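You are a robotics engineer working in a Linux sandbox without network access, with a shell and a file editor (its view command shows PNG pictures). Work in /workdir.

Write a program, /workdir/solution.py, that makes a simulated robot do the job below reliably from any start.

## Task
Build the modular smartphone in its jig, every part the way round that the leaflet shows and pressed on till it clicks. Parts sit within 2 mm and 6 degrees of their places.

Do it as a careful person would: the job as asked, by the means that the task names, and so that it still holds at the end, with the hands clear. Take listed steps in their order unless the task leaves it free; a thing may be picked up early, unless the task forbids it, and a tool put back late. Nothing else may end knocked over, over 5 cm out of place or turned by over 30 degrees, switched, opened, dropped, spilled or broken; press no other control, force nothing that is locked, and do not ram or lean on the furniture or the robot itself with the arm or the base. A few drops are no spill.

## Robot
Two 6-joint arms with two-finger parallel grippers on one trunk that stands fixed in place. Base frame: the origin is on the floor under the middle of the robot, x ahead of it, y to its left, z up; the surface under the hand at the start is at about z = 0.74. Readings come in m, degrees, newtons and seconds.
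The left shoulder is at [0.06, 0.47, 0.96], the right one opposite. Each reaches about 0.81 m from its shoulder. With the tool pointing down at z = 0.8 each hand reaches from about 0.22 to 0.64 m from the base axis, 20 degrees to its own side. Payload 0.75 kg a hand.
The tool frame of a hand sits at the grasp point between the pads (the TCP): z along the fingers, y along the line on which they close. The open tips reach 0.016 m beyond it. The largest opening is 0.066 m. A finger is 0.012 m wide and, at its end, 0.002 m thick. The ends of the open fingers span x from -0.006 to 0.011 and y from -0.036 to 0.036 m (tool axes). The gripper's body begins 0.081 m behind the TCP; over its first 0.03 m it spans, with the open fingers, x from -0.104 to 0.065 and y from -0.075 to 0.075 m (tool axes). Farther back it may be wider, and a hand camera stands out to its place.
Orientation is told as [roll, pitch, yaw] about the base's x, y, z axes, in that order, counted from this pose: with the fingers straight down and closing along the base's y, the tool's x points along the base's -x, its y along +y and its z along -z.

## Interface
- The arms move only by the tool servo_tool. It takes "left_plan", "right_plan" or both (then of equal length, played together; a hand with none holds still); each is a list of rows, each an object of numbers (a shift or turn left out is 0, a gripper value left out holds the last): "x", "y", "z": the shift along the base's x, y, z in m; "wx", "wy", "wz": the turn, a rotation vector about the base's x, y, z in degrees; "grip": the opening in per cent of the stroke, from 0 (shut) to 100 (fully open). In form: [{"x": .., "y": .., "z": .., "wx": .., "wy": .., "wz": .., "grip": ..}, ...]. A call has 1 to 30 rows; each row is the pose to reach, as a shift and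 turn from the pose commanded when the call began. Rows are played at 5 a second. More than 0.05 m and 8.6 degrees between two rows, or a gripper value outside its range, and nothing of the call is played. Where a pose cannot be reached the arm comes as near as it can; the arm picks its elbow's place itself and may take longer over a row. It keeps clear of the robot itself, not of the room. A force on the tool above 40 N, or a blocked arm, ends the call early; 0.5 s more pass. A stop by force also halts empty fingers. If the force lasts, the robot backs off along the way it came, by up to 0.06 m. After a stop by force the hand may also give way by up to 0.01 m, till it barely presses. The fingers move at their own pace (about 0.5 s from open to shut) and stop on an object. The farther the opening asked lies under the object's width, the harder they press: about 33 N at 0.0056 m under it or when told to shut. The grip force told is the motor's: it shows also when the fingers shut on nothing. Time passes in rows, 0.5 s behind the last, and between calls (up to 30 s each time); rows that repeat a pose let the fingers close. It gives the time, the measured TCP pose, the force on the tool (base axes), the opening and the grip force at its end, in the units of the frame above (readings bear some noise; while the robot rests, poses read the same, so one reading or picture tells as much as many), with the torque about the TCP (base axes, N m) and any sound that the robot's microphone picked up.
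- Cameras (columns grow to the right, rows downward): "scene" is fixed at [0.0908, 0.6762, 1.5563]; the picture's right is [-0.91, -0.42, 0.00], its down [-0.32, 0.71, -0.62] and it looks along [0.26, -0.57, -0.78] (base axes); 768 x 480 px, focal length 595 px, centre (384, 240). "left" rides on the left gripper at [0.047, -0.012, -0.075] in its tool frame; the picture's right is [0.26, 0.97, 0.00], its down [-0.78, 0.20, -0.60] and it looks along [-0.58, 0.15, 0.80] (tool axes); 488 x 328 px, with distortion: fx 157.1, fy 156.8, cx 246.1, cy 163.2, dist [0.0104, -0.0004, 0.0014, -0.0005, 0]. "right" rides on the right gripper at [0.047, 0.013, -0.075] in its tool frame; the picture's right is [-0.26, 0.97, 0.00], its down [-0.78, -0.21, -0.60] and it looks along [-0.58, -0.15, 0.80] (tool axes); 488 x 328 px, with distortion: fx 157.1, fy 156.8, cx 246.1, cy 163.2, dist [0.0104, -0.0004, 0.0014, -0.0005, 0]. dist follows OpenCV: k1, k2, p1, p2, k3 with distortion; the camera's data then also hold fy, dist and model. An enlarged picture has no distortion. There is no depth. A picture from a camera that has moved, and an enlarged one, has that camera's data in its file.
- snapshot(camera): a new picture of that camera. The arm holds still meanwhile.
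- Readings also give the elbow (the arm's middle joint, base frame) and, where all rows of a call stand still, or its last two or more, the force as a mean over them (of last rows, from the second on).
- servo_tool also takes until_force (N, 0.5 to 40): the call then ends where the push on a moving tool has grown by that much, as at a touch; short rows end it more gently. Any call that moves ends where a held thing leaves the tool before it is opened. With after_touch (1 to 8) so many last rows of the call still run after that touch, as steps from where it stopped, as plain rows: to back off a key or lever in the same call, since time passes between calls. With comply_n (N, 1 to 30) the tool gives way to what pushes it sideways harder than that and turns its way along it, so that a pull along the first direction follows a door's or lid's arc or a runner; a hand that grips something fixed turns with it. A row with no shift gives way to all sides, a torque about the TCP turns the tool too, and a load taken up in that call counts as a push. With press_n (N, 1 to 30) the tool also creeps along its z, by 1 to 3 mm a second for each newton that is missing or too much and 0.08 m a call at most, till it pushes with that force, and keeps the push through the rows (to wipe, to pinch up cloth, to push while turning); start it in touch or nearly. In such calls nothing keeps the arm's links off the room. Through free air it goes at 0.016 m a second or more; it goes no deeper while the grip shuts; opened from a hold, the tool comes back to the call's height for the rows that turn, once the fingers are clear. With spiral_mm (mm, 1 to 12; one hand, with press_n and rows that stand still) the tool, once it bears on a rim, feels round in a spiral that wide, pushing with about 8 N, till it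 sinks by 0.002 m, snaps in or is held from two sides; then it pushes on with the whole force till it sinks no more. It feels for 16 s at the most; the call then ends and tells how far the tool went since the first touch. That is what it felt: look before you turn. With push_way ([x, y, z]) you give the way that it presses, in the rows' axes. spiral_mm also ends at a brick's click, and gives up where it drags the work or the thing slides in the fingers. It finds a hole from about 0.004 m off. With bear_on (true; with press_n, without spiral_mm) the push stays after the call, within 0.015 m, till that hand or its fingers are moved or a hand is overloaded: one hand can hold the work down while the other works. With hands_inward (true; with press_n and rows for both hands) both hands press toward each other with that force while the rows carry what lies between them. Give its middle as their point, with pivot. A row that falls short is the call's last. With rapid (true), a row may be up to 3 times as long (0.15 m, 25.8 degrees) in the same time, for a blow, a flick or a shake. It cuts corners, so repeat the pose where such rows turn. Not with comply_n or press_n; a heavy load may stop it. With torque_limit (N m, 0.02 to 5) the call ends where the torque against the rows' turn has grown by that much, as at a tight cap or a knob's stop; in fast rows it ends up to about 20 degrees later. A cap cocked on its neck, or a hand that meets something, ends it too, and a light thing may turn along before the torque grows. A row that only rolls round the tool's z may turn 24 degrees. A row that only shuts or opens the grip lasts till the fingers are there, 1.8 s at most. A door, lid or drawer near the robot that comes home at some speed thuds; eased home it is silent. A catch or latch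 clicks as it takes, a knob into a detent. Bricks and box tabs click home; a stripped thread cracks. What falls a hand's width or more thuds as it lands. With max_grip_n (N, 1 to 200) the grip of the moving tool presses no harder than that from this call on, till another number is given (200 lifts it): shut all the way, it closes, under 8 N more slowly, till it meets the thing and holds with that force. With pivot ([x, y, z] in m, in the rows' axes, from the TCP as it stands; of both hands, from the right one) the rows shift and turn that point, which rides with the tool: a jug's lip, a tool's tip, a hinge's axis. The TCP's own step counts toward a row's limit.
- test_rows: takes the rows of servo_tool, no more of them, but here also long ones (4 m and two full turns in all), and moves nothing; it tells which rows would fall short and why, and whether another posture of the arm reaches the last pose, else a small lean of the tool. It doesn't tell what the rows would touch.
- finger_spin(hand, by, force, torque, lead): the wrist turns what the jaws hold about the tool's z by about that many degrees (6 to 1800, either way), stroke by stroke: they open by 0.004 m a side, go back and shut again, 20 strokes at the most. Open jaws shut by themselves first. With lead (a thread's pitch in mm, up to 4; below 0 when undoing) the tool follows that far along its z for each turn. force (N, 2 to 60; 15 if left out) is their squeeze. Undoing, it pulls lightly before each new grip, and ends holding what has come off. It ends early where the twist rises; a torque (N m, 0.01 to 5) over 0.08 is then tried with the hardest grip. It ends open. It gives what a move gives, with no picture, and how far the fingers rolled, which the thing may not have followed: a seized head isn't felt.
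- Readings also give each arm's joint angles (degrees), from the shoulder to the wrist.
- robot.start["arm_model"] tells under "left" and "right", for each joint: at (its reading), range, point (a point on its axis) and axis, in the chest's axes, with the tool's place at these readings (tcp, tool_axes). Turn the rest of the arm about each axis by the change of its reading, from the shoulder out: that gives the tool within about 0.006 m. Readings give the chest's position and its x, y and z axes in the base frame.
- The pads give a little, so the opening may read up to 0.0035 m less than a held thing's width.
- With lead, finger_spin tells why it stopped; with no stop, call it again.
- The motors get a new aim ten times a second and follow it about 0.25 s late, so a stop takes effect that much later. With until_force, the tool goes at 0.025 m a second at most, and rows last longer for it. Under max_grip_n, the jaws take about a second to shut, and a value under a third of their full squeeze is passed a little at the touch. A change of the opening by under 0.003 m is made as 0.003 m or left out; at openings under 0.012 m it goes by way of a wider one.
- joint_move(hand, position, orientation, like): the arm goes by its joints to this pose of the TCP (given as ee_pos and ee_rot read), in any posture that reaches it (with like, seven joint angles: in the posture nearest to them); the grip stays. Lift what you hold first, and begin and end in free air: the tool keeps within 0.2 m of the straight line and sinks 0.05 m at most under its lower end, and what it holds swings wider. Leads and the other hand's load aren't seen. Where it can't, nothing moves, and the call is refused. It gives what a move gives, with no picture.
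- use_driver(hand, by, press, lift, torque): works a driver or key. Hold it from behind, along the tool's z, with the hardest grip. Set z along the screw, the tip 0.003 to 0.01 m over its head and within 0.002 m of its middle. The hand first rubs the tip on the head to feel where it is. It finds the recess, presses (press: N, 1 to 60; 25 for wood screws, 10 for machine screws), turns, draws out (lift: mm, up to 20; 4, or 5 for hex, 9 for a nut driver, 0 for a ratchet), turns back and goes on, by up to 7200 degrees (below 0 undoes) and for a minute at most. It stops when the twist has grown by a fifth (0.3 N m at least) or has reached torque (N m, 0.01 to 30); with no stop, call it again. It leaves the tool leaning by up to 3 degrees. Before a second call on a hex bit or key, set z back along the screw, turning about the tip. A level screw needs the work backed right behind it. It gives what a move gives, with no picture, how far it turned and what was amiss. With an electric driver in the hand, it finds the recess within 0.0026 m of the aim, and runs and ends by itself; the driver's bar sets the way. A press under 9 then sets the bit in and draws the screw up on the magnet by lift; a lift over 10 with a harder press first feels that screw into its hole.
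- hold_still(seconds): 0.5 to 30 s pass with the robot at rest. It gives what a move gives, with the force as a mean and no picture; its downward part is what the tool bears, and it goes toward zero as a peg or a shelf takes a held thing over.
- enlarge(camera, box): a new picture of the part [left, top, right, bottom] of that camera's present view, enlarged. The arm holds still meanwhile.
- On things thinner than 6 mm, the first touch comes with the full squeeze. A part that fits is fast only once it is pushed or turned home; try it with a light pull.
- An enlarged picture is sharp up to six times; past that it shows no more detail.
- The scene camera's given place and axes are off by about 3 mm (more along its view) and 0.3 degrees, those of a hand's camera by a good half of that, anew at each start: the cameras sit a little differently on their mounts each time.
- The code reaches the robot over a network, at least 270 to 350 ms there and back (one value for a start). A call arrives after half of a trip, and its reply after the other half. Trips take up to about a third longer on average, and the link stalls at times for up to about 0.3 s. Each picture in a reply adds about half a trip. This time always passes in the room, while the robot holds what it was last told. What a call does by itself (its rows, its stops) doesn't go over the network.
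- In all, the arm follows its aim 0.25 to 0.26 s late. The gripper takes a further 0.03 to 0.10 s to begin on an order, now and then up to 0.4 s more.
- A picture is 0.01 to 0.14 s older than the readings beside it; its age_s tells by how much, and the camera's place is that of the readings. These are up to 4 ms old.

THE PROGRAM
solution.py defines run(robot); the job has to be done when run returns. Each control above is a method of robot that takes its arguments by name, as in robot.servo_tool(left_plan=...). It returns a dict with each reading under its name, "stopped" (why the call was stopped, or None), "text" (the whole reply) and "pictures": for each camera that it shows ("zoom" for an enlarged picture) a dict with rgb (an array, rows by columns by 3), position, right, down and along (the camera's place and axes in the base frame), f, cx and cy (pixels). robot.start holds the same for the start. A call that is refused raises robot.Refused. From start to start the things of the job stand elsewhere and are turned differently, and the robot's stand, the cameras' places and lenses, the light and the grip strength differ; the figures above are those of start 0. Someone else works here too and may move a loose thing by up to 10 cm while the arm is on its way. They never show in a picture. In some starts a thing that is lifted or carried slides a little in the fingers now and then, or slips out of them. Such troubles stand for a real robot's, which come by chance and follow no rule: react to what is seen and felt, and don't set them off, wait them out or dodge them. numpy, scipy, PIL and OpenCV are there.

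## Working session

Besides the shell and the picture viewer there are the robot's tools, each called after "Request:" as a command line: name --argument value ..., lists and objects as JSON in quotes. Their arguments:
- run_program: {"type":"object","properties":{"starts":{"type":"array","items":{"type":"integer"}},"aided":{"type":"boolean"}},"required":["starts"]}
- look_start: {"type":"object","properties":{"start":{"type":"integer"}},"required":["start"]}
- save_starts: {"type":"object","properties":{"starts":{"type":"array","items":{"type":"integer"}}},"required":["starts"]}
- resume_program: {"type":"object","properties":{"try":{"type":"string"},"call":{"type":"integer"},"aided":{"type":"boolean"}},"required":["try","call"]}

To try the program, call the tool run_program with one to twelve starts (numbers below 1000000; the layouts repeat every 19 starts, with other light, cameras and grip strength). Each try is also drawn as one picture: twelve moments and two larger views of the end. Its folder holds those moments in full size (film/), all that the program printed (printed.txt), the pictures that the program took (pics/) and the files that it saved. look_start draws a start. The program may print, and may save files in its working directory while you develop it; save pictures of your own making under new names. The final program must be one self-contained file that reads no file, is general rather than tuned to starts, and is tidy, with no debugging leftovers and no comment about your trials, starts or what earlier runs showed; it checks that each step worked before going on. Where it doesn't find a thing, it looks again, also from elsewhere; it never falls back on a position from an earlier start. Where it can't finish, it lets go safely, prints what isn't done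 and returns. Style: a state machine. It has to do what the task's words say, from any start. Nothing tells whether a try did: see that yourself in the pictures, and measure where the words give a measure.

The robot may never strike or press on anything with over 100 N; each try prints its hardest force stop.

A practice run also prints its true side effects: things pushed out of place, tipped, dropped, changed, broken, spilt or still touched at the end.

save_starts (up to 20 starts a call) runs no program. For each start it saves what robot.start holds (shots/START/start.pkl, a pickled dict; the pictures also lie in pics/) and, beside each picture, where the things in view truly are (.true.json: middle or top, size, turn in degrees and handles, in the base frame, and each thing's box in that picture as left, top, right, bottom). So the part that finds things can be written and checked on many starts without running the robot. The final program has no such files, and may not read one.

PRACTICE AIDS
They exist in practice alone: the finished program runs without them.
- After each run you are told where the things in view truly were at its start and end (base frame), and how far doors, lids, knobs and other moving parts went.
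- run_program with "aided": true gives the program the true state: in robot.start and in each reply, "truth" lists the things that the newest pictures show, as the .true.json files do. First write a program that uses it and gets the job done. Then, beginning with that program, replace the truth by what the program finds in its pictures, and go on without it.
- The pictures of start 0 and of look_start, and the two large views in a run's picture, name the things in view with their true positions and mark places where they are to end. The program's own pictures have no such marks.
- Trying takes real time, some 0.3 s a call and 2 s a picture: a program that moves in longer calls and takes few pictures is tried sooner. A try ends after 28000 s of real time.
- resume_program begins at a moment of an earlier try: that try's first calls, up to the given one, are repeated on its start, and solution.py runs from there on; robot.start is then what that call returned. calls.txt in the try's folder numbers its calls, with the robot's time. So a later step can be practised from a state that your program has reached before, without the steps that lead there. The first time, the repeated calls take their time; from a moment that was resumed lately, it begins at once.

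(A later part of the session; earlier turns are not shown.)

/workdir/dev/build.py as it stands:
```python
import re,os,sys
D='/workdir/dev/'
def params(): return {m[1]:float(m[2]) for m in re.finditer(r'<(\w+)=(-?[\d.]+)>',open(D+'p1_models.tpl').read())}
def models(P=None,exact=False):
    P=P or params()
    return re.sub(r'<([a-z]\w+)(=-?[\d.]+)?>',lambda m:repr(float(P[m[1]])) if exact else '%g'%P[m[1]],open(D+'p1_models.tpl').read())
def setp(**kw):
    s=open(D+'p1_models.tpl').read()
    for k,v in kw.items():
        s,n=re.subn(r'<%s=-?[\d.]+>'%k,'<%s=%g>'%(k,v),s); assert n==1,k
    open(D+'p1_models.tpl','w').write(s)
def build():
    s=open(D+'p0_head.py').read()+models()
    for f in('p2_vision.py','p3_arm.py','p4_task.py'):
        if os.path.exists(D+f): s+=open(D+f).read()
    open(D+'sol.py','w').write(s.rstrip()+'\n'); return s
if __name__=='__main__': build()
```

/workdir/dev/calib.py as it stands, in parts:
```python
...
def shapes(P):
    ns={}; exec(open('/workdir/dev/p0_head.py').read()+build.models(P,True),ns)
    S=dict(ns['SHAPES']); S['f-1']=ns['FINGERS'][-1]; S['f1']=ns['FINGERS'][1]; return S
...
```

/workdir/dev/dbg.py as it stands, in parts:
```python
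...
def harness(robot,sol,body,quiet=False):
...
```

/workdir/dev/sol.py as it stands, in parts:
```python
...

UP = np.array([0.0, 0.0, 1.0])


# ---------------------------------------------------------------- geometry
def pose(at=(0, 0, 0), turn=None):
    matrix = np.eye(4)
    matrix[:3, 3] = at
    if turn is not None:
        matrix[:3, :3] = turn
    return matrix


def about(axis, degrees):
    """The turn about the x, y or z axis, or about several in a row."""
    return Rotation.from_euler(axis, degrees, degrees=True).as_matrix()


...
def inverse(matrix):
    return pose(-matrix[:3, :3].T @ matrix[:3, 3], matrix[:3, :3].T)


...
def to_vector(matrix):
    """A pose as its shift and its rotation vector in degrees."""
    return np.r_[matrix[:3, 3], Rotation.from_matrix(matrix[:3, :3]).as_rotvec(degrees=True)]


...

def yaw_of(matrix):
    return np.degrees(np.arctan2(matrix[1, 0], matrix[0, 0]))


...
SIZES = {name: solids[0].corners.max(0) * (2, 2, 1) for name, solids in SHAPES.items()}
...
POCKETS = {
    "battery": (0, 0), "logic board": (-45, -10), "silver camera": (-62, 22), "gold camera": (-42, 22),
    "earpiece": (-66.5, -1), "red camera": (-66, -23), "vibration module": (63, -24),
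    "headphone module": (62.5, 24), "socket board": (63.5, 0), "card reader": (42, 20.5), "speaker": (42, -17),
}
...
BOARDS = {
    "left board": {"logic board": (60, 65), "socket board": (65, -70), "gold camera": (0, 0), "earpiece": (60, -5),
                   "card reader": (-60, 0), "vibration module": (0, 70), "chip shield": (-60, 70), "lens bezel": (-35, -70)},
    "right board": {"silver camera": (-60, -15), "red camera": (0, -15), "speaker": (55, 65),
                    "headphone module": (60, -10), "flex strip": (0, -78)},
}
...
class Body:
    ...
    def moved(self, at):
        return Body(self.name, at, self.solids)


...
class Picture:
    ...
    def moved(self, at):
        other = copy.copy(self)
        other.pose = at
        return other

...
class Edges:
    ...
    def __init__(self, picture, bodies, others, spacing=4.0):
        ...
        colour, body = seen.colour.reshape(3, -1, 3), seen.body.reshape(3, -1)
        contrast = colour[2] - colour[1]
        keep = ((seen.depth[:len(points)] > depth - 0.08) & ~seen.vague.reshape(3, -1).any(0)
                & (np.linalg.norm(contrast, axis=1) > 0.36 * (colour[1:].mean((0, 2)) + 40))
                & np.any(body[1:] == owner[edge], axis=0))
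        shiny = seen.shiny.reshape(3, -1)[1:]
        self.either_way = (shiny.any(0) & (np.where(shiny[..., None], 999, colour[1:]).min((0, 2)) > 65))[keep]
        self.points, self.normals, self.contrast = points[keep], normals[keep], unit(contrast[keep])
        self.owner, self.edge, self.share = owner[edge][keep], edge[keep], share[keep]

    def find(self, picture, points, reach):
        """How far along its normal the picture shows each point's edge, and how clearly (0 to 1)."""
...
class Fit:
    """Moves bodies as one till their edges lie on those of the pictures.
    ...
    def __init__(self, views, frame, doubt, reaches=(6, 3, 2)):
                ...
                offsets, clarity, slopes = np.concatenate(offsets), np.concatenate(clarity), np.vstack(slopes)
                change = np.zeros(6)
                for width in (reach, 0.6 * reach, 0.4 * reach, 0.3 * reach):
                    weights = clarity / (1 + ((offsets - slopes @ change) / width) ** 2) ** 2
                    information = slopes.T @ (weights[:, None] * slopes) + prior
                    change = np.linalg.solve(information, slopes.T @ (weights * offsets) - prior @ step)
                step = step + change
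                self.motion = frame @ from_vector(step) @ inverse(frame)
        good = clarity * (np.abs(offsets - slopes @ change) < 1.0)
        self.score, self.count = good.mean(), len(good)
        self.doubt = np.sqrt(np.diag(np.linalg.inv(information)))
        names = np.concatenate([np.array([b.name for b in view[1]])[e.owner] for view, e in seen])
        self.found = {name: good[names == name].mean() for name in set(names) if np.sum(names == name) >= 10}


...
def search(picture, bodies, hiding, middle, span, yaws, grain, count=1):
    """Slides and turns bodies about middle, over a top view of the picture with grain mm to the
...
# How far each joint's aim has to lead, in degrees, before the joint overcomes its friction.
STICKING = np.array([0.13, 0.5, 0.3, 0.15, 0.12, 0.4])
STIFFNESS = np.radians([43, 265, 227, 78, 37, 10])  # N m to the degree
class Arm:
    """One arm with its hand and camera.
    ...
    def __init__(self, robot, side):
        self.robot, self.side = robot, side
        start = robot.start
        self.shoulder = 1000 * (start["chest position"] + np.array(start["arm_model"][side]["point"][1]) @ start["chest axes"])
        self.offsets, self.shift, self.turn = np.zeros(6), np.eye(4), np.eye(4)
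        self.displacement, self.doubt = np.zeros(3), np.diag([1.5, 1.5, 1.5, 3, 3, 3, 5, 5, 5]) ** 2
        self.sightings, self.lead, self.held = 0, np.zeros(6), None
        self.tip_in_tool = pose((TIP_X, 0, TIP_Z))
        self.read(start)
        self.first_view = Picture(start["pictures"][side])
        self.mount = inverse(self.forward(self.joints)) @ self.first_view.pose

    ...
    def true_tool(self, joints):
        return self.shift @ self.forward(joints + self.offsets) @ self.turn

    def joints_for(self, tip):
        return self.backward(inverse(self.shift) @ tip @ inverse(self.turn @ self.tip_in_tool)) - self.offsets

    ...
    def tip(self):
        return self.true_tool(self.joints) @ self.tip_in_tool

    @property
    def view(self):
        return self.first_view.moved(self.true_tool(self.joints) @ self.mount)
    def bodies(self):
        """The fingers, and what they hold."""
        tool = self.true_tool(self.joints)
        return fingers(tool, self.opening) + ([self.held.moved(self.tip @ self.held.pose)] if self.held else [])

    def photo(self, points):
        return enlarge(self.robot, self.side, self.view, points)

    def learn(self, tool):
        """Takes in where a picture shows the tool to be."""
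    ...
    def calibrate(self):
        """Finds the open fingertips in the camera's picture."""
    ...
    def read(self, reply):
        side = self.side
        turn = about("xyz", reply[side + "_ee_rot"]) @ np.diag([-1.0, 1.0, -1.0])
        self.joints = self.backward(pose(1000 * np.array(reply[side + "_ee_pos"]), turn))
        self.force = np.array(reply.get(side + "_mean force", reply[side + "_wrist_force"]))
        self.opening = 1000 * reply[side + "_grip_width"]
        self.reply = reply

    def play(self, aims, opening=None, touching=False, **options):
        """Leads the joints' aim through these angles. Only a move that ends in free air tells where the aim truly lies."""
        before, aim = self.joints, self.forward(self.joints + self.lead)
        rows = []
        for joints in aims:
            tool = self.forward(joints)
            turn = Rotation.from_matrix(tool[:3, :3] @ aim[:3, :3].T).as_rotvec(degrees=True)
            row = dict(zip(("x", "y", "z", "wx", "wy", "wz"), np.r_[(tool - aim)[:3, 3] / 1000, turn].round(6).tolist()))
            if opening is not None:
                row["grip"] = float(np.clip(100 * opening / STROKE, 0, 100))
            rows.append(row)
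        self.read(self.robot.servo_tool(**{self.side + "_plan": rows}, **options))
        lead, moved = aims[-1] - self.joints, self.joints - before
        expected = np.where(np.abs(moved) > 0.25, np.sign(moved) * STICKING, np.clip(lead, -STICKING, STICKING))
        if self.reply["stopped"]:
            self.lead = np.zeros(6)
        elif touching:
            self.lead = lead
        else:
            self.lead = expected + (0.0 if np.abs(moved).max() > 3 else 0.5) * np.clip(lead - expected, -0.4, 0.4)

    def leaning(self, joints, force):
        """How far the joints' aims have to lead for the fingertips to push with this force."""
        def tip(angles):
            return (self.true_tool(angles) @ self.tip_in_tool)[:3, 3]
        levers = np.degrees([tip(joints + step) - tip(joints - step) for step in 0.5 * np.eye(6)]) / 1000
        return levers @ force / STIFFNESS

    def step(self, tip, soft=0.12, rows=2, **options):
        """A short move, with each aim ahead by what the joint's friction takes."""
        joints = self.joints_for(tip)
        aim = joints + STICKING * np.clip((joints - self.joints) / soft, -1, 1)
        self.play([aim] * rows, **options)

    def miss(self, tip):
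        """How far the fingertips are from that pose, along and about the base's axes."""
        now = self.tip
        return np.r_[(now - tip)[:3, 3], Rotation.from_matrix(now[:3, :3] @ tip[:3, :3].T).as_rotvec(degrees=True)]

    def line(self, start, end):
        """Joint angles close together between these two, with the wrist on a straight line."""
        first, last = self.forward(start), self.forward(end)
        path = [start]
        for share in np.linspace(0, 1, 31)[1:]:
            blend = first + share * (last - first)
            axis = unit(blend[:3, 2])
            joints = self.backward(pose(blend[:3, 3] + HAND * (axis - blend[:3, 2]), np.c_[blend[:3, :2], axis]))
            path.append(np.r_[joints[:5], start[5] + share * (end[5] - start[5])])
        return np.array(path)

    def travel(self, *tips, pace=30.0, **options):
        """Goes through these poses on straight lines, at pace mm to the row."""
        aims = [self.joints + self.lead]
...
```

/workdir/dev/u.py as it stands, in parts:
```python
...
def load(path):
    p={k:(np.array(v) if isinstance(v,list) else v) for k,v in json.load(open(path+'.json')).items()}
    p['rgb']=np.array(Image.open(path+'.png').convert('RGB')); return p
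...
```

```bash
cd /workdir
python - <<'E'
s=open('dev/p3_arm.py').read()
s=s.replace('STICKING = np.array([0.13, 0.5, 0.3, 0.15, 0.12, 0.4])','STICKING = np.array([0.2, 0.8, 0.5, 0.05, 0.05, 0.35])')
s=s.replace('self.sightings, self.lead, self.held = 0, np.zeros(6), None','self.sightings, self.lead, self.steps, self.held = 0, np.zeros(6), 0, None')
a=s.index('        lead, moved = aims[-1]'); b=s.index('    def miss(self, tip):')
s=s[:a]+'''        lead, moved = aims[-1] - self.joints, self.joints - before
        expected = np.where(np.abs(moved) > (0.12, 0.15, 0.25, 0.3, 0.3, 0.4), np.sign(moved) * STICKING, np.clip(lead, -STICKING, STICKING))
        self.steps = 0 if np.abs(moved).max() > 5 else self.steps + 1
        if self.reply["stopped"]:
            self.lead, self.steps = np.zeros(6), -1
        else:
            self.lead = lead + (0 if touching else max(1 / (self.steps + 1), 0.3)) * (expected - lead)

    def tip_at(self, joints):
        return self.true_tool(joints) @ self.tip_in_tool

    def levers(self, joints):
        """How the fingertips move along and about the base's axes for a degree of each joint."""
        return np.transpose([difference(self.tip_at(joints + step), self.tip_at(joints - step)) for step in 0.5 * np.eye(6)])

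    def leaning(self, force):
        """How far the joints' aims have to lead for the fingertips to push with this force."""
        return np.degrees(force @ self.levers(self.joints)[:3]) / 1000 / STIFFNESS

    def aim_for(self, tip, slack=1.0):
        """The aim for a short move. Waist, elbow and twist stick, so they stay if they are nearly right,
        and the wrist makes up for it. A joint that has to move is led by what its friction takes."""
        joints = self.joints_for(tip)
        free = np.abs(joints - self.joints) >= slack * np.array([0.25, 0, 0.6, 0, 0, 0.5])
        joints = np.where(free, joints, self.joints)
        weights = np.array([1, 1, 1, 0.05, 0.05, 0.3])
        change = np.linalg.lstsq(weights[:, None] * self.levers(joints)[:, free], weights * difference(tip, self.tip_at(joints)), rcond=None)[0]
        joints[free] += change
        return joints + STICKING * np.clip((joints - self.joints) / 0.08, -1, 1)

    def settle(self, tip, tolerance, slack=1.0, tries=12):
        """Short moves till the fingertips are within tolerance of that pose: sideways, upright and in degrees."""
        for _ in range(tries):
            miss = np.abs(self.miss(tip))
            if np.all(miss <= np.array(tolerance)[[0, 0, 1, 2, 2, 2]]):
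                return True
            self.play([self.aim_for(tip, slack)] * 3)
        return False

    def land(self, tip, force):
        """Sinks from a little above till the fingertips, or what they hold, bear at that pose."""
        aim = self.aim_for(tip, slack=2.0)
        aim[1] += STICKING[1] - np.clip(aim[1] - self.joints[1], -STICKING[1], STICKING[1])
        poised = np.r_[aim[0], self.joints[1], aim[2:]]
        self.play([poised] + list(np.linspace(poised + np.eye(6)[1] * STICKING, aim + self.leaning(force), 5)) + [aim + self.leaning(force)] * 2, touching=True)

'''+s[b:]
a=s.index('    def miss(self, tip):'); b=s.index('    def line(')
s=s[:a]+'''    def miss(self, tip):
        return difference(self.tip, tip)

'''+s[b:]
s=s.replace('''        return self.true_tool(self.joints) @ self.tip_in_tool

    @property
    def view''','''        return self.tip_at(self.joints)

    @property
    def view''')
open('dev/p3_arm.py','w').write(s)
s=open('dev/p0_head.py').read()
s=s.replace('''def yaw_of(''','''def difference(first, second):
    """How far one pose is from another, along and about the base's axes."""
    return to_vector(pose((first - second)[:3, 3], first[:3, :3] @ second[:3, :3].T))


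def raised(matrix, height):
    return pose(height * UP) @ matrix


def yaw_of(''')
s=s.replace('UP = np.array([0.0, 0.0, 1.0])\n','UP = np.array([0.0, 0.0, 1.0])\nFINGERS_DOWN = np.diag([-1.0, 1.0, -1.0])\n')
open('dev/p0_head.py','w').write(s)
s=open('dev/p2_vision.py').read()
s=s.replace('''        self.owner, self.edge, self.share = owner[edge][keep], edge[keep], share[keep]
''','''        self.owner, self.edge, self.share = owner[edge][keep], edge[keep], share[keep]
        self.blur = np.maximum(0.25 * picture.f / depth[keep], 1.0)
''')
s=s.replace("good = clarity * (np.abs(offsets - slopes @ change) < 1.0)","good = clarity * (np.abs(offsets - slopes @ change) < np.concatenate([e.blur for _, e in seen]))")
open('dev/p2_vision.py','w').write(s)
E
cat > solution.py <<'E'
import sys; sys.path.insert(0,'/workdir/dev')
import dbg, sol, pickle
from sol import *
def run(robot): dbg.harness(robot,sol,body,True)
DOWN=FINGERS_DOWN
def around(p,r): return p+r*np.array(list(itertools.product((-1,1),(-1,1),(0,))))
def body(robot):
    T=pickle.load(open('/workdir/tmp/layouts.pkl','rb'))[3]
    W={n:Body(n,p) for n,p in T.items()}
    L,R=Arm(robot,'left'),Arm(robot,'right'); a=L
    R.travel(pose((300,-420,1000),DOWN))
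    def say(tag,tip=None):
        r=a.reply; print(robot.n,tag,'t %.1f'%r['time'],'' if tip is None else a.miss(tip),'F',a.force,'open %.1f'%a.opening,r['stopped'] or '',[l for l in r['text'].split('\n') if not l.startswith(('left','right_','chest','time'))],file=dbg.LOG)
    def register(names,span=90,coarse=False):
        pic=a.photo(around(a.tip[:3,3]*(1,1,0)+(0,0,750),span)); B=[W[n] for n in names]; hide=a.bodies()
        M=np.eye(4)
        if coarse:
            sc,M=search(pic,B,hide,B[0].pose[:3,3],40,range(-10,11,4),1.5)[0]
        fit=Fit([(pic,[b.moved(M@b.pose) for b in B],hide)],M@B[0].pose if coarse else a.tip,(10,10,10,4,4,4) if coarse else (3,3,2,.1,.1,.2),(16,10,6,4,2) if coarse else (8,4,2))
        if fit.score>.4: a.learn(inverse(fit.motion@M)@a.true_tool(a.joints))
    def settle(tip,tol):
        n=robot.n; a.settle(tip,tol); say('settled in %d'%(robot.n-n),tip)
    up=raised
    jig=W['jig'].pose
    a.travel(pose(jig[:3,3]+80*UP,DOWN)); print(a.calibrate()); register(['jig'],130,True)
    a.travel(pose(jig[:3,3]+(30,0,40),about('z',90)@DOWN)); register(['jig'],110,True)
    seated=[]
    for name,ax,h in (('logic board',0,.6),('gold camera',90,1.5),('earpiece',90,1.5),('chip shield',0,1),('vibration module',0,1.2),('socket board',0,.6),('card reader',90,1.2)):
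        print('=====',name,file=dbg.LOG)
        part=W[name]; width=SIZES[name][1 if ax==90 else 0]
        grip=pose((0,0,h),about('z',ax+90)@DOWN)
        tip=part.pose@grip
        a.travel(up(a.tip,40),up(tip,50),up(tip,20),opening=width+14)
        left=['left board']+[n for n in BOARDS['left board'] if n not in seated]
        register(left,110,not seated)
        settle(up(tip,9),(2,2,1.5))
        pic=a.photo(around(part.pose[:3,3],max(SIZES[name][:2])*.6+4))
        fit=Fit([(pic,[part],a.bodies())],part.pose,(2,2,.3,.01,.01,3),(16,8,4,2)); part.pose=fit.motion@part.pose
        tip=part.pose@grip
        settle(tip,(1,.8,1))
        a.play([a.joints]*3,opening=width-6,touching=True); say('closed',tip)
        a.held=Body(name,inverse(a.tip)@part.pose); print('held',to_vector(a.held.pose@grip),file=dbg.LOG)
        a.travel(up(tip,10),up(tip,30)); say('lifted')
        def held():
            B=a.bodies(); pic=a.photo(around(B[2].pose[:3,3],max(SIZES[name][:2])*.6+4))
            fit=Fit([(pic,B[2:],B[:2])],B[2].pose,(2,2,.3,1,1,3),(16,8,4,2)); a.held.pose=inverse(a.tip)@fit.motion@B[2].pose
            print('held',to_vector(a.held.pose@grip),file=dbg.LOG)
        held()
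        seat=jig@pose((*POCKETS[name],0)) if name in POCKETS else jig@pose((-45,-17,3))
        goal=lambda: seat@inverse(a.held.pose)
        a.travel(up(goal(),50),up(goal(),15)); register(['jig']+seated,80)
        settle(up(goal(),6),(1.5,1.5,.8)); register(['jig']+seated,45)
        for i in range(8):
            a.land(up(goal(),2),-2*UP); say('landed',goal())
            if np.abs(a.miss(goal())[:2]).max()<.8: break
            a.play([a.aim_for(up(goal(),5))]*3); say('up',goal())
        register(['jig']+seated,45); held(); say('now',goal())
        a.play([a.joints]*3,opening=width+3,touching=True); say('opened',goal())
        a.held=None; a.travel(up(a.tip,15)); 
        def seen():
            pic=a.photo(around(seat[:3,3],max(SIZES[name][:2])*.6+20))
            fit=Fit([(pic,[W['jig']]+[W[n] for n in seated],a.bodies()+[Body(name,seat)])],a.tip,(1,1,1,.1,.1,.2),(8,4,2)); a.learn(inverse(fit.motion)@a.true_tool(a.joints))
            fit=Fit([(pic.moved(a.view.pose),[Body(name,seat)],a.bodies()+[W['jig']])],seat,(.5,.5,2,4,4,2),(12,8,4,2))
        seen()
        top=seat@pose((0,0,SIZES[name][2]+1.5),about('z',ax+90)@DOWN)
        a.play([a.joints]*3,opening=0); settle(up(top,4),(1.5,1.5,1.5))
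        for i in range(8):
            a.land(top,-2*UP); say('landed',top)
            if np.abs(a.miss(top)[:2]).max()<1.2: break
            a.play([a.aim_for(up(top,3))]*3)
        base=a.joints+a.lead; lean=a.leaning(-UP)
        for n in range(3,40,3):
            a.play([base+n*lean]*3,touching=True); say('press %d'%n,top)
            if a.force[2]>28: break
        a.play([base]*2,touching=True); say('eased',top)
        a.travel(up(top,16)); a.play([a.joints]*3,opening=40); say('clear'); seen()
        part.pose=seat; seated.append(name)
E
python dev/build.py
```

```text
(no output)
```

Request:
run_program --starts '[3]' --aided true

```text
start 3: the program ran to its end; ended at 453 s after 311 calls; force stops 0; side effects: none; picture: runs/019_start3/film.png
truly, at the start (base frame, m): slim black battery middle [0.3, -0.275, 0.743], turned -71.0 degrees; green logic board middle [0.445, 0.375, 0.754], turned -75.0 degrees; blue socket board middle [0.316, 0.336, 0.755], turned -75.0 degrees; large silver camera middle [0.319, -0.009, 0.755], turned -86.0 degrees; gold camera middle [0.366, 0.416, 0.755], turned -75.0 degrees; small red camera middle [0.323, -0.069, 0.755], turned -86.0 degrees; grey earpiece middle [0.377, 0.357, 0.754], turned -75.0 degrees; black speaker box middle [0.407, -0.118, 0.755], turned -86.0 degrees; white card reader middle [0.351, 0.474, 0.754], turned -75.0 degrees; purple headphone module middle [0.333, -0.129, 0.755], turned -86.0 degrees; copper vibration module middle [0.434, 0.434, 0.754], turned -75.0 degrees; chip shield middle [0.419, 0.492, 0.754], turned -75.0 degrees; amber flex strip middle [0.261, -0.074, 0.755], turned -86.0 degrees; orange back shell middle [0.3, 0.146, 0.751], turned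 -73.0 degrees; black lens bezel middle [0.29, 0.432, 0.754], turned -75.0 degrees; smartphone frame middle [0.423, 0.14, 0.757], turned -90.0 degrees
truly, at the end (base frame, m): slim black battery middle [0.3, -0.275, 0.743], turned -71.0 degrees; green logic board middle [0.413, 0.185, 0.76], turned -90.0 degrees; blue socket board middle [0.423, 0.077, 0.763], turned -106.0 degrees; large silver camera middle [0.319, -0.009, 0.755], turned -86.0 degrees; gold camera middle [0.445, 0.182, 0.761], turned -91.0 degrees; small red camera middle [0.323, -0.069, 0.755], turned -86.0 degrees; grey earpiece middle [0.416, 0.208, 0.762], turned -82.0 degrees; black speaker box middle [0.407, -0.118, 0.755], turned -86.0 degrees; white card reader middle [0.443, 0.098, 0.76], turned -90.0 degrees; purple headphone module middle [0.333, -0.129, 0.755], turned -86.0 degrees; copper vibration module middle [0.399, 0.077, 0.76], turned -89.0 degrees; chip shield middle [0.406, 0.185, 0.763], turned -90.0 degrees; amber flex strip middle [0.261, -0.074, 0.755], turned -86.0 degrees; orange back shell middle [0.3, 0.146, 0.751], turned -73.0 degrees; black lens bezel middle [0.29, 0.432, 0.754], turned -75.0 degrees; smartphone frame middle [0.423, 0.14, 0.757], turned -90.0 degrees
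True
```

```bash
cd /workdir && cat runs/019_start3/log.txt | head -130 | cut -c1-150
```

```text
   fit#0 @3 ['finger', 'finger'] score 0.89 n 138 [ 1.03 -0.16  1.44 -0.02  0.    0.05] sd [0.03 0.03 0.09]
   fit#1 @4 ['jig'] score 0.94 n 1147 [ 0.57 -0.11  2.01 -3.56 -0.42 -0.87] sd [0.05 0.04 0.11]
   fit#2 @6 ['jig'] score 0.96 n 1266 [-0.51  0.83 -0.45  0.18  0.   -2.13] sd [0.03 0.05 0.11]
===== logic board
   fit#3 @8 ['left board', 'logic board'] score 0.91 n 590 [ 1.02 -1.22 -1.17 -0.14  0.2   1.92] sd [0.06 0.05 0.12]
11 settled in 3 t 21.1 [ 0.35  0.11 -1.39  0.39 -0.39 -0.54] F [ 3.73 -0.86 -2.3 ] open 38.0  []
   fit#4 @12 ['logic board'] score 0.87 n 652 [ 0.01 -0.   -0.17 -0.   -0.    0.08] sd [0.02 0.04 0.09]
15 settled in 3 t 26.1 [-0.53 -0.46  0.51  0.28 -0.1  -0.34] F [ 1.76 -0.31 -2.39] open 38.0  []
16 closed t 27.6 [-0.84 -0.32  0.8   0.35  0.02 -0.24] F [-1.98  0.29  0.36] open 22.7  []
held [-0.9   0.09  0.8   0.35  0.07 -0.24]
17 lifted t 29.1  F [-0.8 -0.1 -3.3] open 22.7  []
   fit#5 @18 ['logic board'] score 0.92 n 612 [ 0.05 -0.38  0.38 -0.69  0.1  -0.09] sd [0.03 0.06 0.11]
held [-0.53  0.05  0.42  0.24  0.76 -0.15]
   fit#6 @20 ['jig'] score 0.87 n 1157 [ 0.31 -0.38 -1.51  0.12  0.13 -0.01] sd [0.03 0.04 0.07]
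22 settled in 2 t 36.1 [ 0.35 -0.18  0.49  0.04  0.08  0.09] F [ 0.24 -0.48  1.24] open 22.7  []
   fit#7 @23 ['jig'] score 0.94 n 1021 [-0.17 -0.17  0.07  0.04 -0.02 -0.02] sd [0.02 0.03 0.07]
24 landed t 39.1 [-0.67  0.87  1.45 -0.15 -0.17  0.02] F [ 1.01 -0.58  4.5 ] open 22.7  []
25 up t 40.6 [ 0.22  0.47  6.16 -0.53 -0.47 -0.06] F [ 3.97 -2.97 -2.32] open 22.7  []
26 landed t 43.1 [-0.09  0.18  1.39 -0.85 -0.46  0.11] F [ 0.02 -0.16  6.03] open 22.7  []
   fit#8 @27 ['jig'] score 0.91 n 1166 [-0.03  0.09 -0.07 -0.04  0.01 -0.01] sd [0.01 0.02 0.06]
   fit#9 @28 ['logic board'] score 0.64 n 703 [ 0.01 -0.53  0.54  1.07  0.2  -0.1 ] sd [0.03 0.06 0.12]
held [ 0.01  0.04 -0.12  0.05 -0.3  -0.05]
28 now t 43.1 [-0.66  0.07  1.85 -0.68 -1.53  0.02] F [ 0.02 -0.16  6.03] open 22.7  []
29 opened t 45.8 [-1.07  0.72  1.25 -0.58 -1.43 -0.08] F [ 2.23 -1.47  2.53] open 26.9  []
   fit#10 @31 ['jig'] score 0.87 n 1318 [-0.07  0.59  0.75  0.04 -0.13 -0.  ] sd [0.02 0.03 0.06]
   fit#11 @31 ['logic board'] score 0.85 n 436 [-0.26 -0.94  2.96 -0.08  0.52  0.51] sd [0.06 0.13 0.25]
37 settled in 5 t 56.6 [ 0.42  0.43  0.01  0.28 -0.34 -0.38] F [ 1.52 -1.2  -2.02] open 0.0  []
38 landed t 59.1 [ 0.53 -1.06  1.41 -0.13 -0.33 -0.27] F [-2.89  0.73  6.23] open 0.0  []
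39 press 3 t 60.5 [ 0.85 -1.09  1.33 -0.13 -0.43 -0.38] F [-1.56  0.2   8.65] open 0.0  []
40 press 6 t 62.0 [ 0.87 -1.21  1.25 -0.14 -0.52 -0.38] F [-0.64 -1.02 13.03] open 0.0  []
41 press 9 t 63.5 [ 0.77 -1.21  1.25 -0.14 -0.52 -0.38] F [-0.26 -0.17 15.55] open 0.0  []
42 press 12 t 64.9 [ 0.65 -1.23  1.24 -0.23 -0.52 -0.38] F [ 0.97 -1.05 17.71] open 0.0  []
43 press 15 t 66.3 [ 0.65 -1.13  1.14 -0.23 -0.52 -0.38] F [ 1.28 -1.49 19.15] open 0.0  []
44 press 18 t 67.8 [ 0.74 -1.33  0.65 -0.23 -0.52 -0.39] F [ 0.82 -1.81 21.47] open 0.0  ['heard: snap']
45 press 21 t 69.2 [ 0.64 -1.33  0.65 -0.23 -0.52 -0.39] F [ 0.89 -1.74 23.7 ] open 0.0  []
46 press 24 t 70.7 [ 0.76 -1.22  0.65 -0.14 -0.52 -0.39] F [ 0.28 -1.21 26.01] open 0.0  []
47 press 27 t 72.2 [ 0.86 -1.22  0.55 -0.14 -0.52 -0.39] F [ 1.49 -2.38 31.46] open 0.0  []
48 eased t 73.4 [ 0.53 -1.5   0.63 -0.14 -0.43 -0.28] F [-2.1  0.4  4.4] open 0.0  []
50 clear t 76.1  F [ 1.6  -1.71 -0.61] open 40.0  []
   fit#12 @51 ['jig'] score 0.92 n 1511 [-0.02 -0.27 -0.02  0.07  0.02 -0.  ] sd [0.02 0.03 0.06]
   fit#13 @51 ['logic board'] score 0.85 n 440 [ 0.06 -0.59  1.16 -1.09  0.06 -0.17] sd [0.05 0.11 0.22]
===== gold camera
   fit#14 @53 ['left board', 'socket board'] score 0.92 n 398 [-1.25  0.46 -0.03  0.07 -0.01 -0.01] sd [0.07 0.1  0.08]
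56 settled in 3 t 86.9 [-0.77  1.91  0.01  0.04  0.06  0.24] F [-0.76  0.35  1.37] open 26.0  []
   fit#15 @57 ['gold camera'] score 0.72 n 303 [-0.08 -0.9  -0.16 -0.   -0.    1.28] sd [0.08 0.03 0.19]
59 settled in 2 t 90.4 [ 0.64  0.39 -0.59  0.    0.07  0.01] F [-0.08  0.49  1.5 ] open 26.0  []
60 closed t 92.4 [ 0.66  0.46 -0.67  0.04 -0.02 -0.3 ] F [ 0.03 -0.3   0.14] open 10.8  []
held [ 0.27  0.76 -0.67 -0.03  0.03 -0.3 ]
61 lifted t 93.8  F [ 0.2  0.  -2.7] open 10.8  []
   fit#16 @62 ['gold camera'] score 0.90 n 233 [-0.15  0.67  0.27  0.02 -1.64 -0.3 ] sd [0.08 0.06 0.16]
held [ 0.07  0.09 -0.94 -0.    1.66  0.  ]
   fit#17 @64 ['jig', 'logic board'] score 0.83 n 1060 [ 0.42  0.33 -0.39  0.21  0.02  0.13] sd [0.06 0.04 0.11]
65 settled in 1 t 99.8 [-1.38  1.03 -0.89  0.32  0.15 -0.  ] F [ 1.07 -0.36  1.32] open 10.8  []
   fit#18 @66 ['jig', 'logic board'] score 0.74 n 1160 [ 0.04  0.34 -0.42  0.26  0.06  0.01] sd [0.03 0.03 0.07]
67 landed t 102.9 [-0.4  -0.26  1.34 -0.04  0.23  0.08] F [-1.32  1.23  4.36] open 10.8  []
   fit#19 @68 ['jig', 'logic board'] score 0.76 n 1173 [ 0.14  0.06 -0.04  0.14  0.06  0.06] sd [0.03 0.03 0.07]
   fit#20 @69 ['gold camera'] score 0.91 n 236 [ 0.07  0.02  0.09  0.02 -0.37 -0.04] sd [0.1  0.06 0.16]
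held [ 0.13  0.08 -1.02  0.02  2.03  0.04]
69 now t 102.9 [-0.32 -0.19  1.39 -0.35  0.34  0.11] F [-1.32  1.23  4.36] open 10.8  []
70 opened t 105.7 [-0.66  0.18  1.15 -0.25  0.54  0.22] F [-2.07  1.41  0.54] open 14.8  []
   fit#21 @72 ['jig', 'logic board'] score 0.72 n 1602 [-0.07 -0.78 -0.01  0.05  0.05 -0.03] sd [0.02 0.01 0.04]
   fit#22 @72 ['gold camera'] score 1.00 n 143 [-0.48 -0.12  1.16  0.94 -0.73 -0.58] sd [0.18 0.09 0.32]
76 settled in 3 t 113.5 [-0.31 -0.4   0.25  0.19 -0.45 -0.53] F [ 0.88 -0.65  0.09] open 0.0  []
77 landed t 115.9 [-0.13  0.38  0.79  0.27 -0.54 -0.55] F [-0.83  0.52  4.6 ] open 0.0  []
78 press 3 t 117.4 [ 0.07  0.38  0.59  0.27 -0.54 -0.55] F [-0.18 -0.21  7.07] open 0.0  []
79 press 6 t 118.8 [ 0.16  0.36  0.39  0.17 -0.54 -0.45] F [-1.21  0.27 11.19] open 0.0  []
80 press 9 t 120.3 [ 0.34  0.56 -0.7   0.17 -0.54 -0.46] F [ 0.55 -0.7  15.42] open 0.0  ['heard: snap']
81 press 12 t 121.9 [ 0.35  0.62 -0.68  0.07 -0.63 -0.47] F [ 1.27 -1.86 17.3 ] open 0.0  []
82 press 15 t 123.3 [ 0.37  0.7  -0.66  0.06 -0.73 -0.47] F [ 2.59 -2.11 19.09] open 0.0  []
83 press 18 t 124.8 [ 0.37  0.7  -0.66  0.06 -0.73 -0.47] F [ 0.4   0.09 22.3 ] open 0.0  []
84 press 21 t 126.3 [ 0.35  0.72 -0.78  0.07 -0.63 -0.47] F [-0.17  0.25 23.32] open 0.0  []
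85 press 24 t 127.7 [ 0.36  0.84 -0.68  0.16 -0.64 -0.46] F [-0.5   0.32 24.18] open 0.0  []
86 press 27 t 129.2 [ 0.36  0.84 -0.78  0.16 -0.64 -0.46] F [ 0.62 -0.72 27.42] open 0.0  []
87 press 30 t 130.7 [ 0.36  0.84 -0.78  0.16 -0.64 -0.46] F [ 1.29 -1.04 30.18] open 0.0  []
88 eased t 131.9 [ 0.14  0.66 -0.5   0.17 -0.54 -0.46] F [ 0.3 -0.7  5.5] open 0.0  []
90 clear t 134.7  F [ 0.51 -0.4  -0.37] open 40.0  []
   fit#23 @91 ['jig', 'logic board'] score 0.77 n 1972 [-0.22  0.91  0.13 -0.    0.11 -0.07] sd [0.02 0.02 0.05]
   fit#24 @91 ['gold camera'] score 0.89 n 179 [-0.07 -0.09 -0.03 -1.32 -1.1  -0.19] sd [0.23 0.06 0.39]
===== earpiece
   fit#25 @93 ['left board', 'socket board'] score 0.92 n 430 [-0.21  0.58  0.83 -0.16 -0.12 -0.05] sd [0.06 0.17 0.14]
95 settled in 2 t 142.2 [0.1  0.28 1.85 0.27 0.34 0.23] F [ 0.49 -0.03 -2.47] open 30.0  []
   fit#26 @96 ['earpiece'] score 0.93 n 260 [ 0.23  0.27 -0.32 -0.   -0.    0.01] sd [0.07 0.02 0.17]
98 settled in 2 t 145.7 [-0.15  0.25  0.66  0.19  0.46  0.27] F [-0.25 -0.04 -2.27] open 30.0  []
99 closed t 147.2 [-0.25  0.35  0.86  0.19  0.46  0.27] F [-1.78 -0.28  0.22] open 14.8  []
held [ 0.41 -0.15  0.86  0.4   0.3   0.27]
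100 lifted t 148.6  F [-0.3 -1.1 -2.3] open 14.8  []
   fit#27 @101 ['earpiece'] score 0.99 n 154 [-0.35 -0.36  0.26 -0.49 -1.15  0.1 ] sd [0.1  0.07 0.21]
held [ 0.03  0.19  0.6  -0.1   1.45  0.17]
   fit#28 @103 ['jig', 'logic board'] score 0.87 n 1760 [ 0.17 -0.26 -0.56  0.05 -0.   -0.03] sd [0.03 0.04 0.07]
105 settled in 2 t 155.4 [-0.4  -0.04 -0.59  0.01  0.29 -0.29] F [ 2.   -0.8   0.21] open 14.8  []
   fit#29 @106 ['jig', 'logic board'] score 0.80 n 2183 [-0.12  0.02  0.14  0.06 -0.03  0.08] sd [0.01 0.02 0.04]
107 landed t 158.6 [-0.8   0.76  1.34  0.06  0.07 -0.55] F [ 2.07 -1.56  2.25] open 14.8  []
   fit#30 @108 ['jig', 'logic board'] score 0.81 n 2130 [ 0.01  0.33 -0.18 -0.    0.02  0.03] sd [0.01 0.02 0.04]
   fit#31 @109 ['earpiece'] score 0.98 n 190 [ 0.12 -0.01  0.07 -0.36 -2.14  0.18] sd [0.1  0.07 0.19]
held [ 0.09  0.19  0.54 -0.46  3.58 -0.  ]
109 now t 158.6 [-0.47  0.74  1.22 -2.05  0.44 -0.34] F [ 2.07 -1.56  2.25] open 14.8  []
110 opened t 161.3 [-1.3   1.57 -0.18 -1.96  0.54 -0.24] F [ 3.72 -2.27  1.8 ] open 18.9  []
   fit#32 @112 ['jig', 'logic board'] score 0.86 n 2288 [ 0.06 -0.57  0.28  0.01  0.08 -0.03] sd [0.01 0.02 0.04]
   fit#33 @112 ['earpiece'] score 0.21 n 70 [ 0.45  1.   -3.59 -5.35  1.29 -1.73] sd [0.42 0.23 1.06]
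114 settled in 1 t 166.3 [-0.8  -0.81 -0.48  0.08 -0.1  -0.38] F [-0.09 -0.47  1.61] open 0.0  []
115 landed t 168.7 [-0.22 -0.06  1.35  0.04 -0.68 -0.61] F [0.87 0.07 7.89] open 0.0  []
116 press 3 t 170.2 [-0.32 -0.06  1.35  0.04 -0.68 -0.61] F [0.05 0.62 9.58] open 0.0  []
117 press 6 t 171.7 [-0.21  0.06  1.34  0.14 -0.69 -0.61] F [-0.36  1.05 12.87] open 0.0  []
118 press 9 t 173.2 [-0.21  0.06  1.34  0.14 -0.69 -0.61] F [ 0.87 -0.29 15.08] open 0.0  []
119 press 12 t 174.6 [-0.21  0.06  1.34  0.14 -0.69 -0.61] F [ 1.09 -0.87 17.98] open 0.0  []
120 press 15 t 176.1 [-0.22  0.1   1.32  0.24 -0.59 -0.61] F [-0.13  0.38 20.63] open 0.0  []
121 press 18 t 177.6 [-0.12  0.1   1.32  0.24 -0.59 -0.61] F [ 0.97  0.29 25.64] open 0.0  []
122 press 21 t 179.0 [-0.12  0.2   1.32  0.24 -0.59 -0.61] F [ 0.68 -0.36 29.48] open 0.0  []
123 eased t 180.3 [-0.25 -0.1   1.3   0.15 -0.49 -0.51] F [-2.4  2.  11.7] open 0.0  []
125 clear t 183.0  F [ 3.08 -2.   -0.91] open 40.0  []
   fit#34 @126 ['jig', 'logic board'] score 0.88 n 2302 [-0.09  0.28  0.16  0.07  0.1   0.02] sd [0.01 0.02 0.03]
   fit#35 @126 ['earpiece'] score 0.45 n 101 [ 0.6   0.12 -1.84 -1.39  1.96  0.19] sd [0.33 0.18 0.71]
===== chip shield
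   fit#36 @128 ['left board', 'socket board'] score 0.87 n 161 [-1.49 -1.46  0.92 -0.01  0.04 -0.03] sd [0.1  0.12 0.19]
131 settled in 3 t 192.8 [ 0.51 -0.9  -1.25 -0.09 -0.79  0.5 ] F [ 3.39  0.54 -2.14] open 32.0  []
   fit#37 @132 ['chip shield'] score 0.73 n 246 [ 0.5  -0.25 -0.46 -0.    0.    0.47] sd [0.02 0.06 0.15]
135 settled in 3 t 197.8 [ 0.88  0.27  0.38 -0.02 -0.86 -0.01] F [ 2.91  0.35 -2.52] open 32.0  []
136 closed t 199.3 [ 0.16 -0.3   0.54 -0.27 -0.61  0.01] F [-0.57 -0.15  0.49] open 16.8  []
held [ 0.08  0.34  0.53 -0.42  0.52  0.01]
137 lifted t 200.7  F [ 0.  -0.3 -2.3] open 16.8  []
   fit#38 @138 ['chip shield'] score 0.97 n 164 [ 0.17 -0.72  0.04 -1.89  0.34  0.33] sd [0.05 0.11 0.18]
held [ 0.76  0.16  0.48 -0.76  2.41 -0.32]
   fit#39 @140 ['jig', 'logic board'] score 0.84 n 1346 [ 0.01  0.12 -1.07 -0.06  0.12  0.02] sd [0.04 0.04 0.08]
142 settled in 2 t 208.5 [-0.54  1.24  0.74  0.02  0.17  0.55] F [ 1.72 -1.06 -2.1 ] open 16.8  []
   fit#40 @143 ['jig', 'logic board'] score 0.86 n 1259 [-0.07  0.08  0.3  -0.01  0.09 -0.07] sd [0.02 0.03 0.07]
144 landed t 211.6 [-0.21 -0.17  1.58 -0.22 -0.1   0.54] F [-0.83  1.07  3.97] open 16.8  []
   fit#41 @145 ['jig', 'logic board'] score 0.83 n 1329 [ 0.14 -0.17 -0.48  0.01 -0.05  0.08] sd [0.02 0.03 0.06]
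   fit#42 @146 ['chip shield'] score 0.99 n 182 [ 0.03 -0.02  0.05  0.18 -0.45 -0.34] sd [0.04 0.09 0.16]
held [ 0.78  0.14  0.43 -0.3   2.23  0.01]
146 now t 211.6 [-0.07 -0.03  1.17 -0.67 -0.23  0.27] F [-0.83  1.07  3.97] open 16.8  []
```

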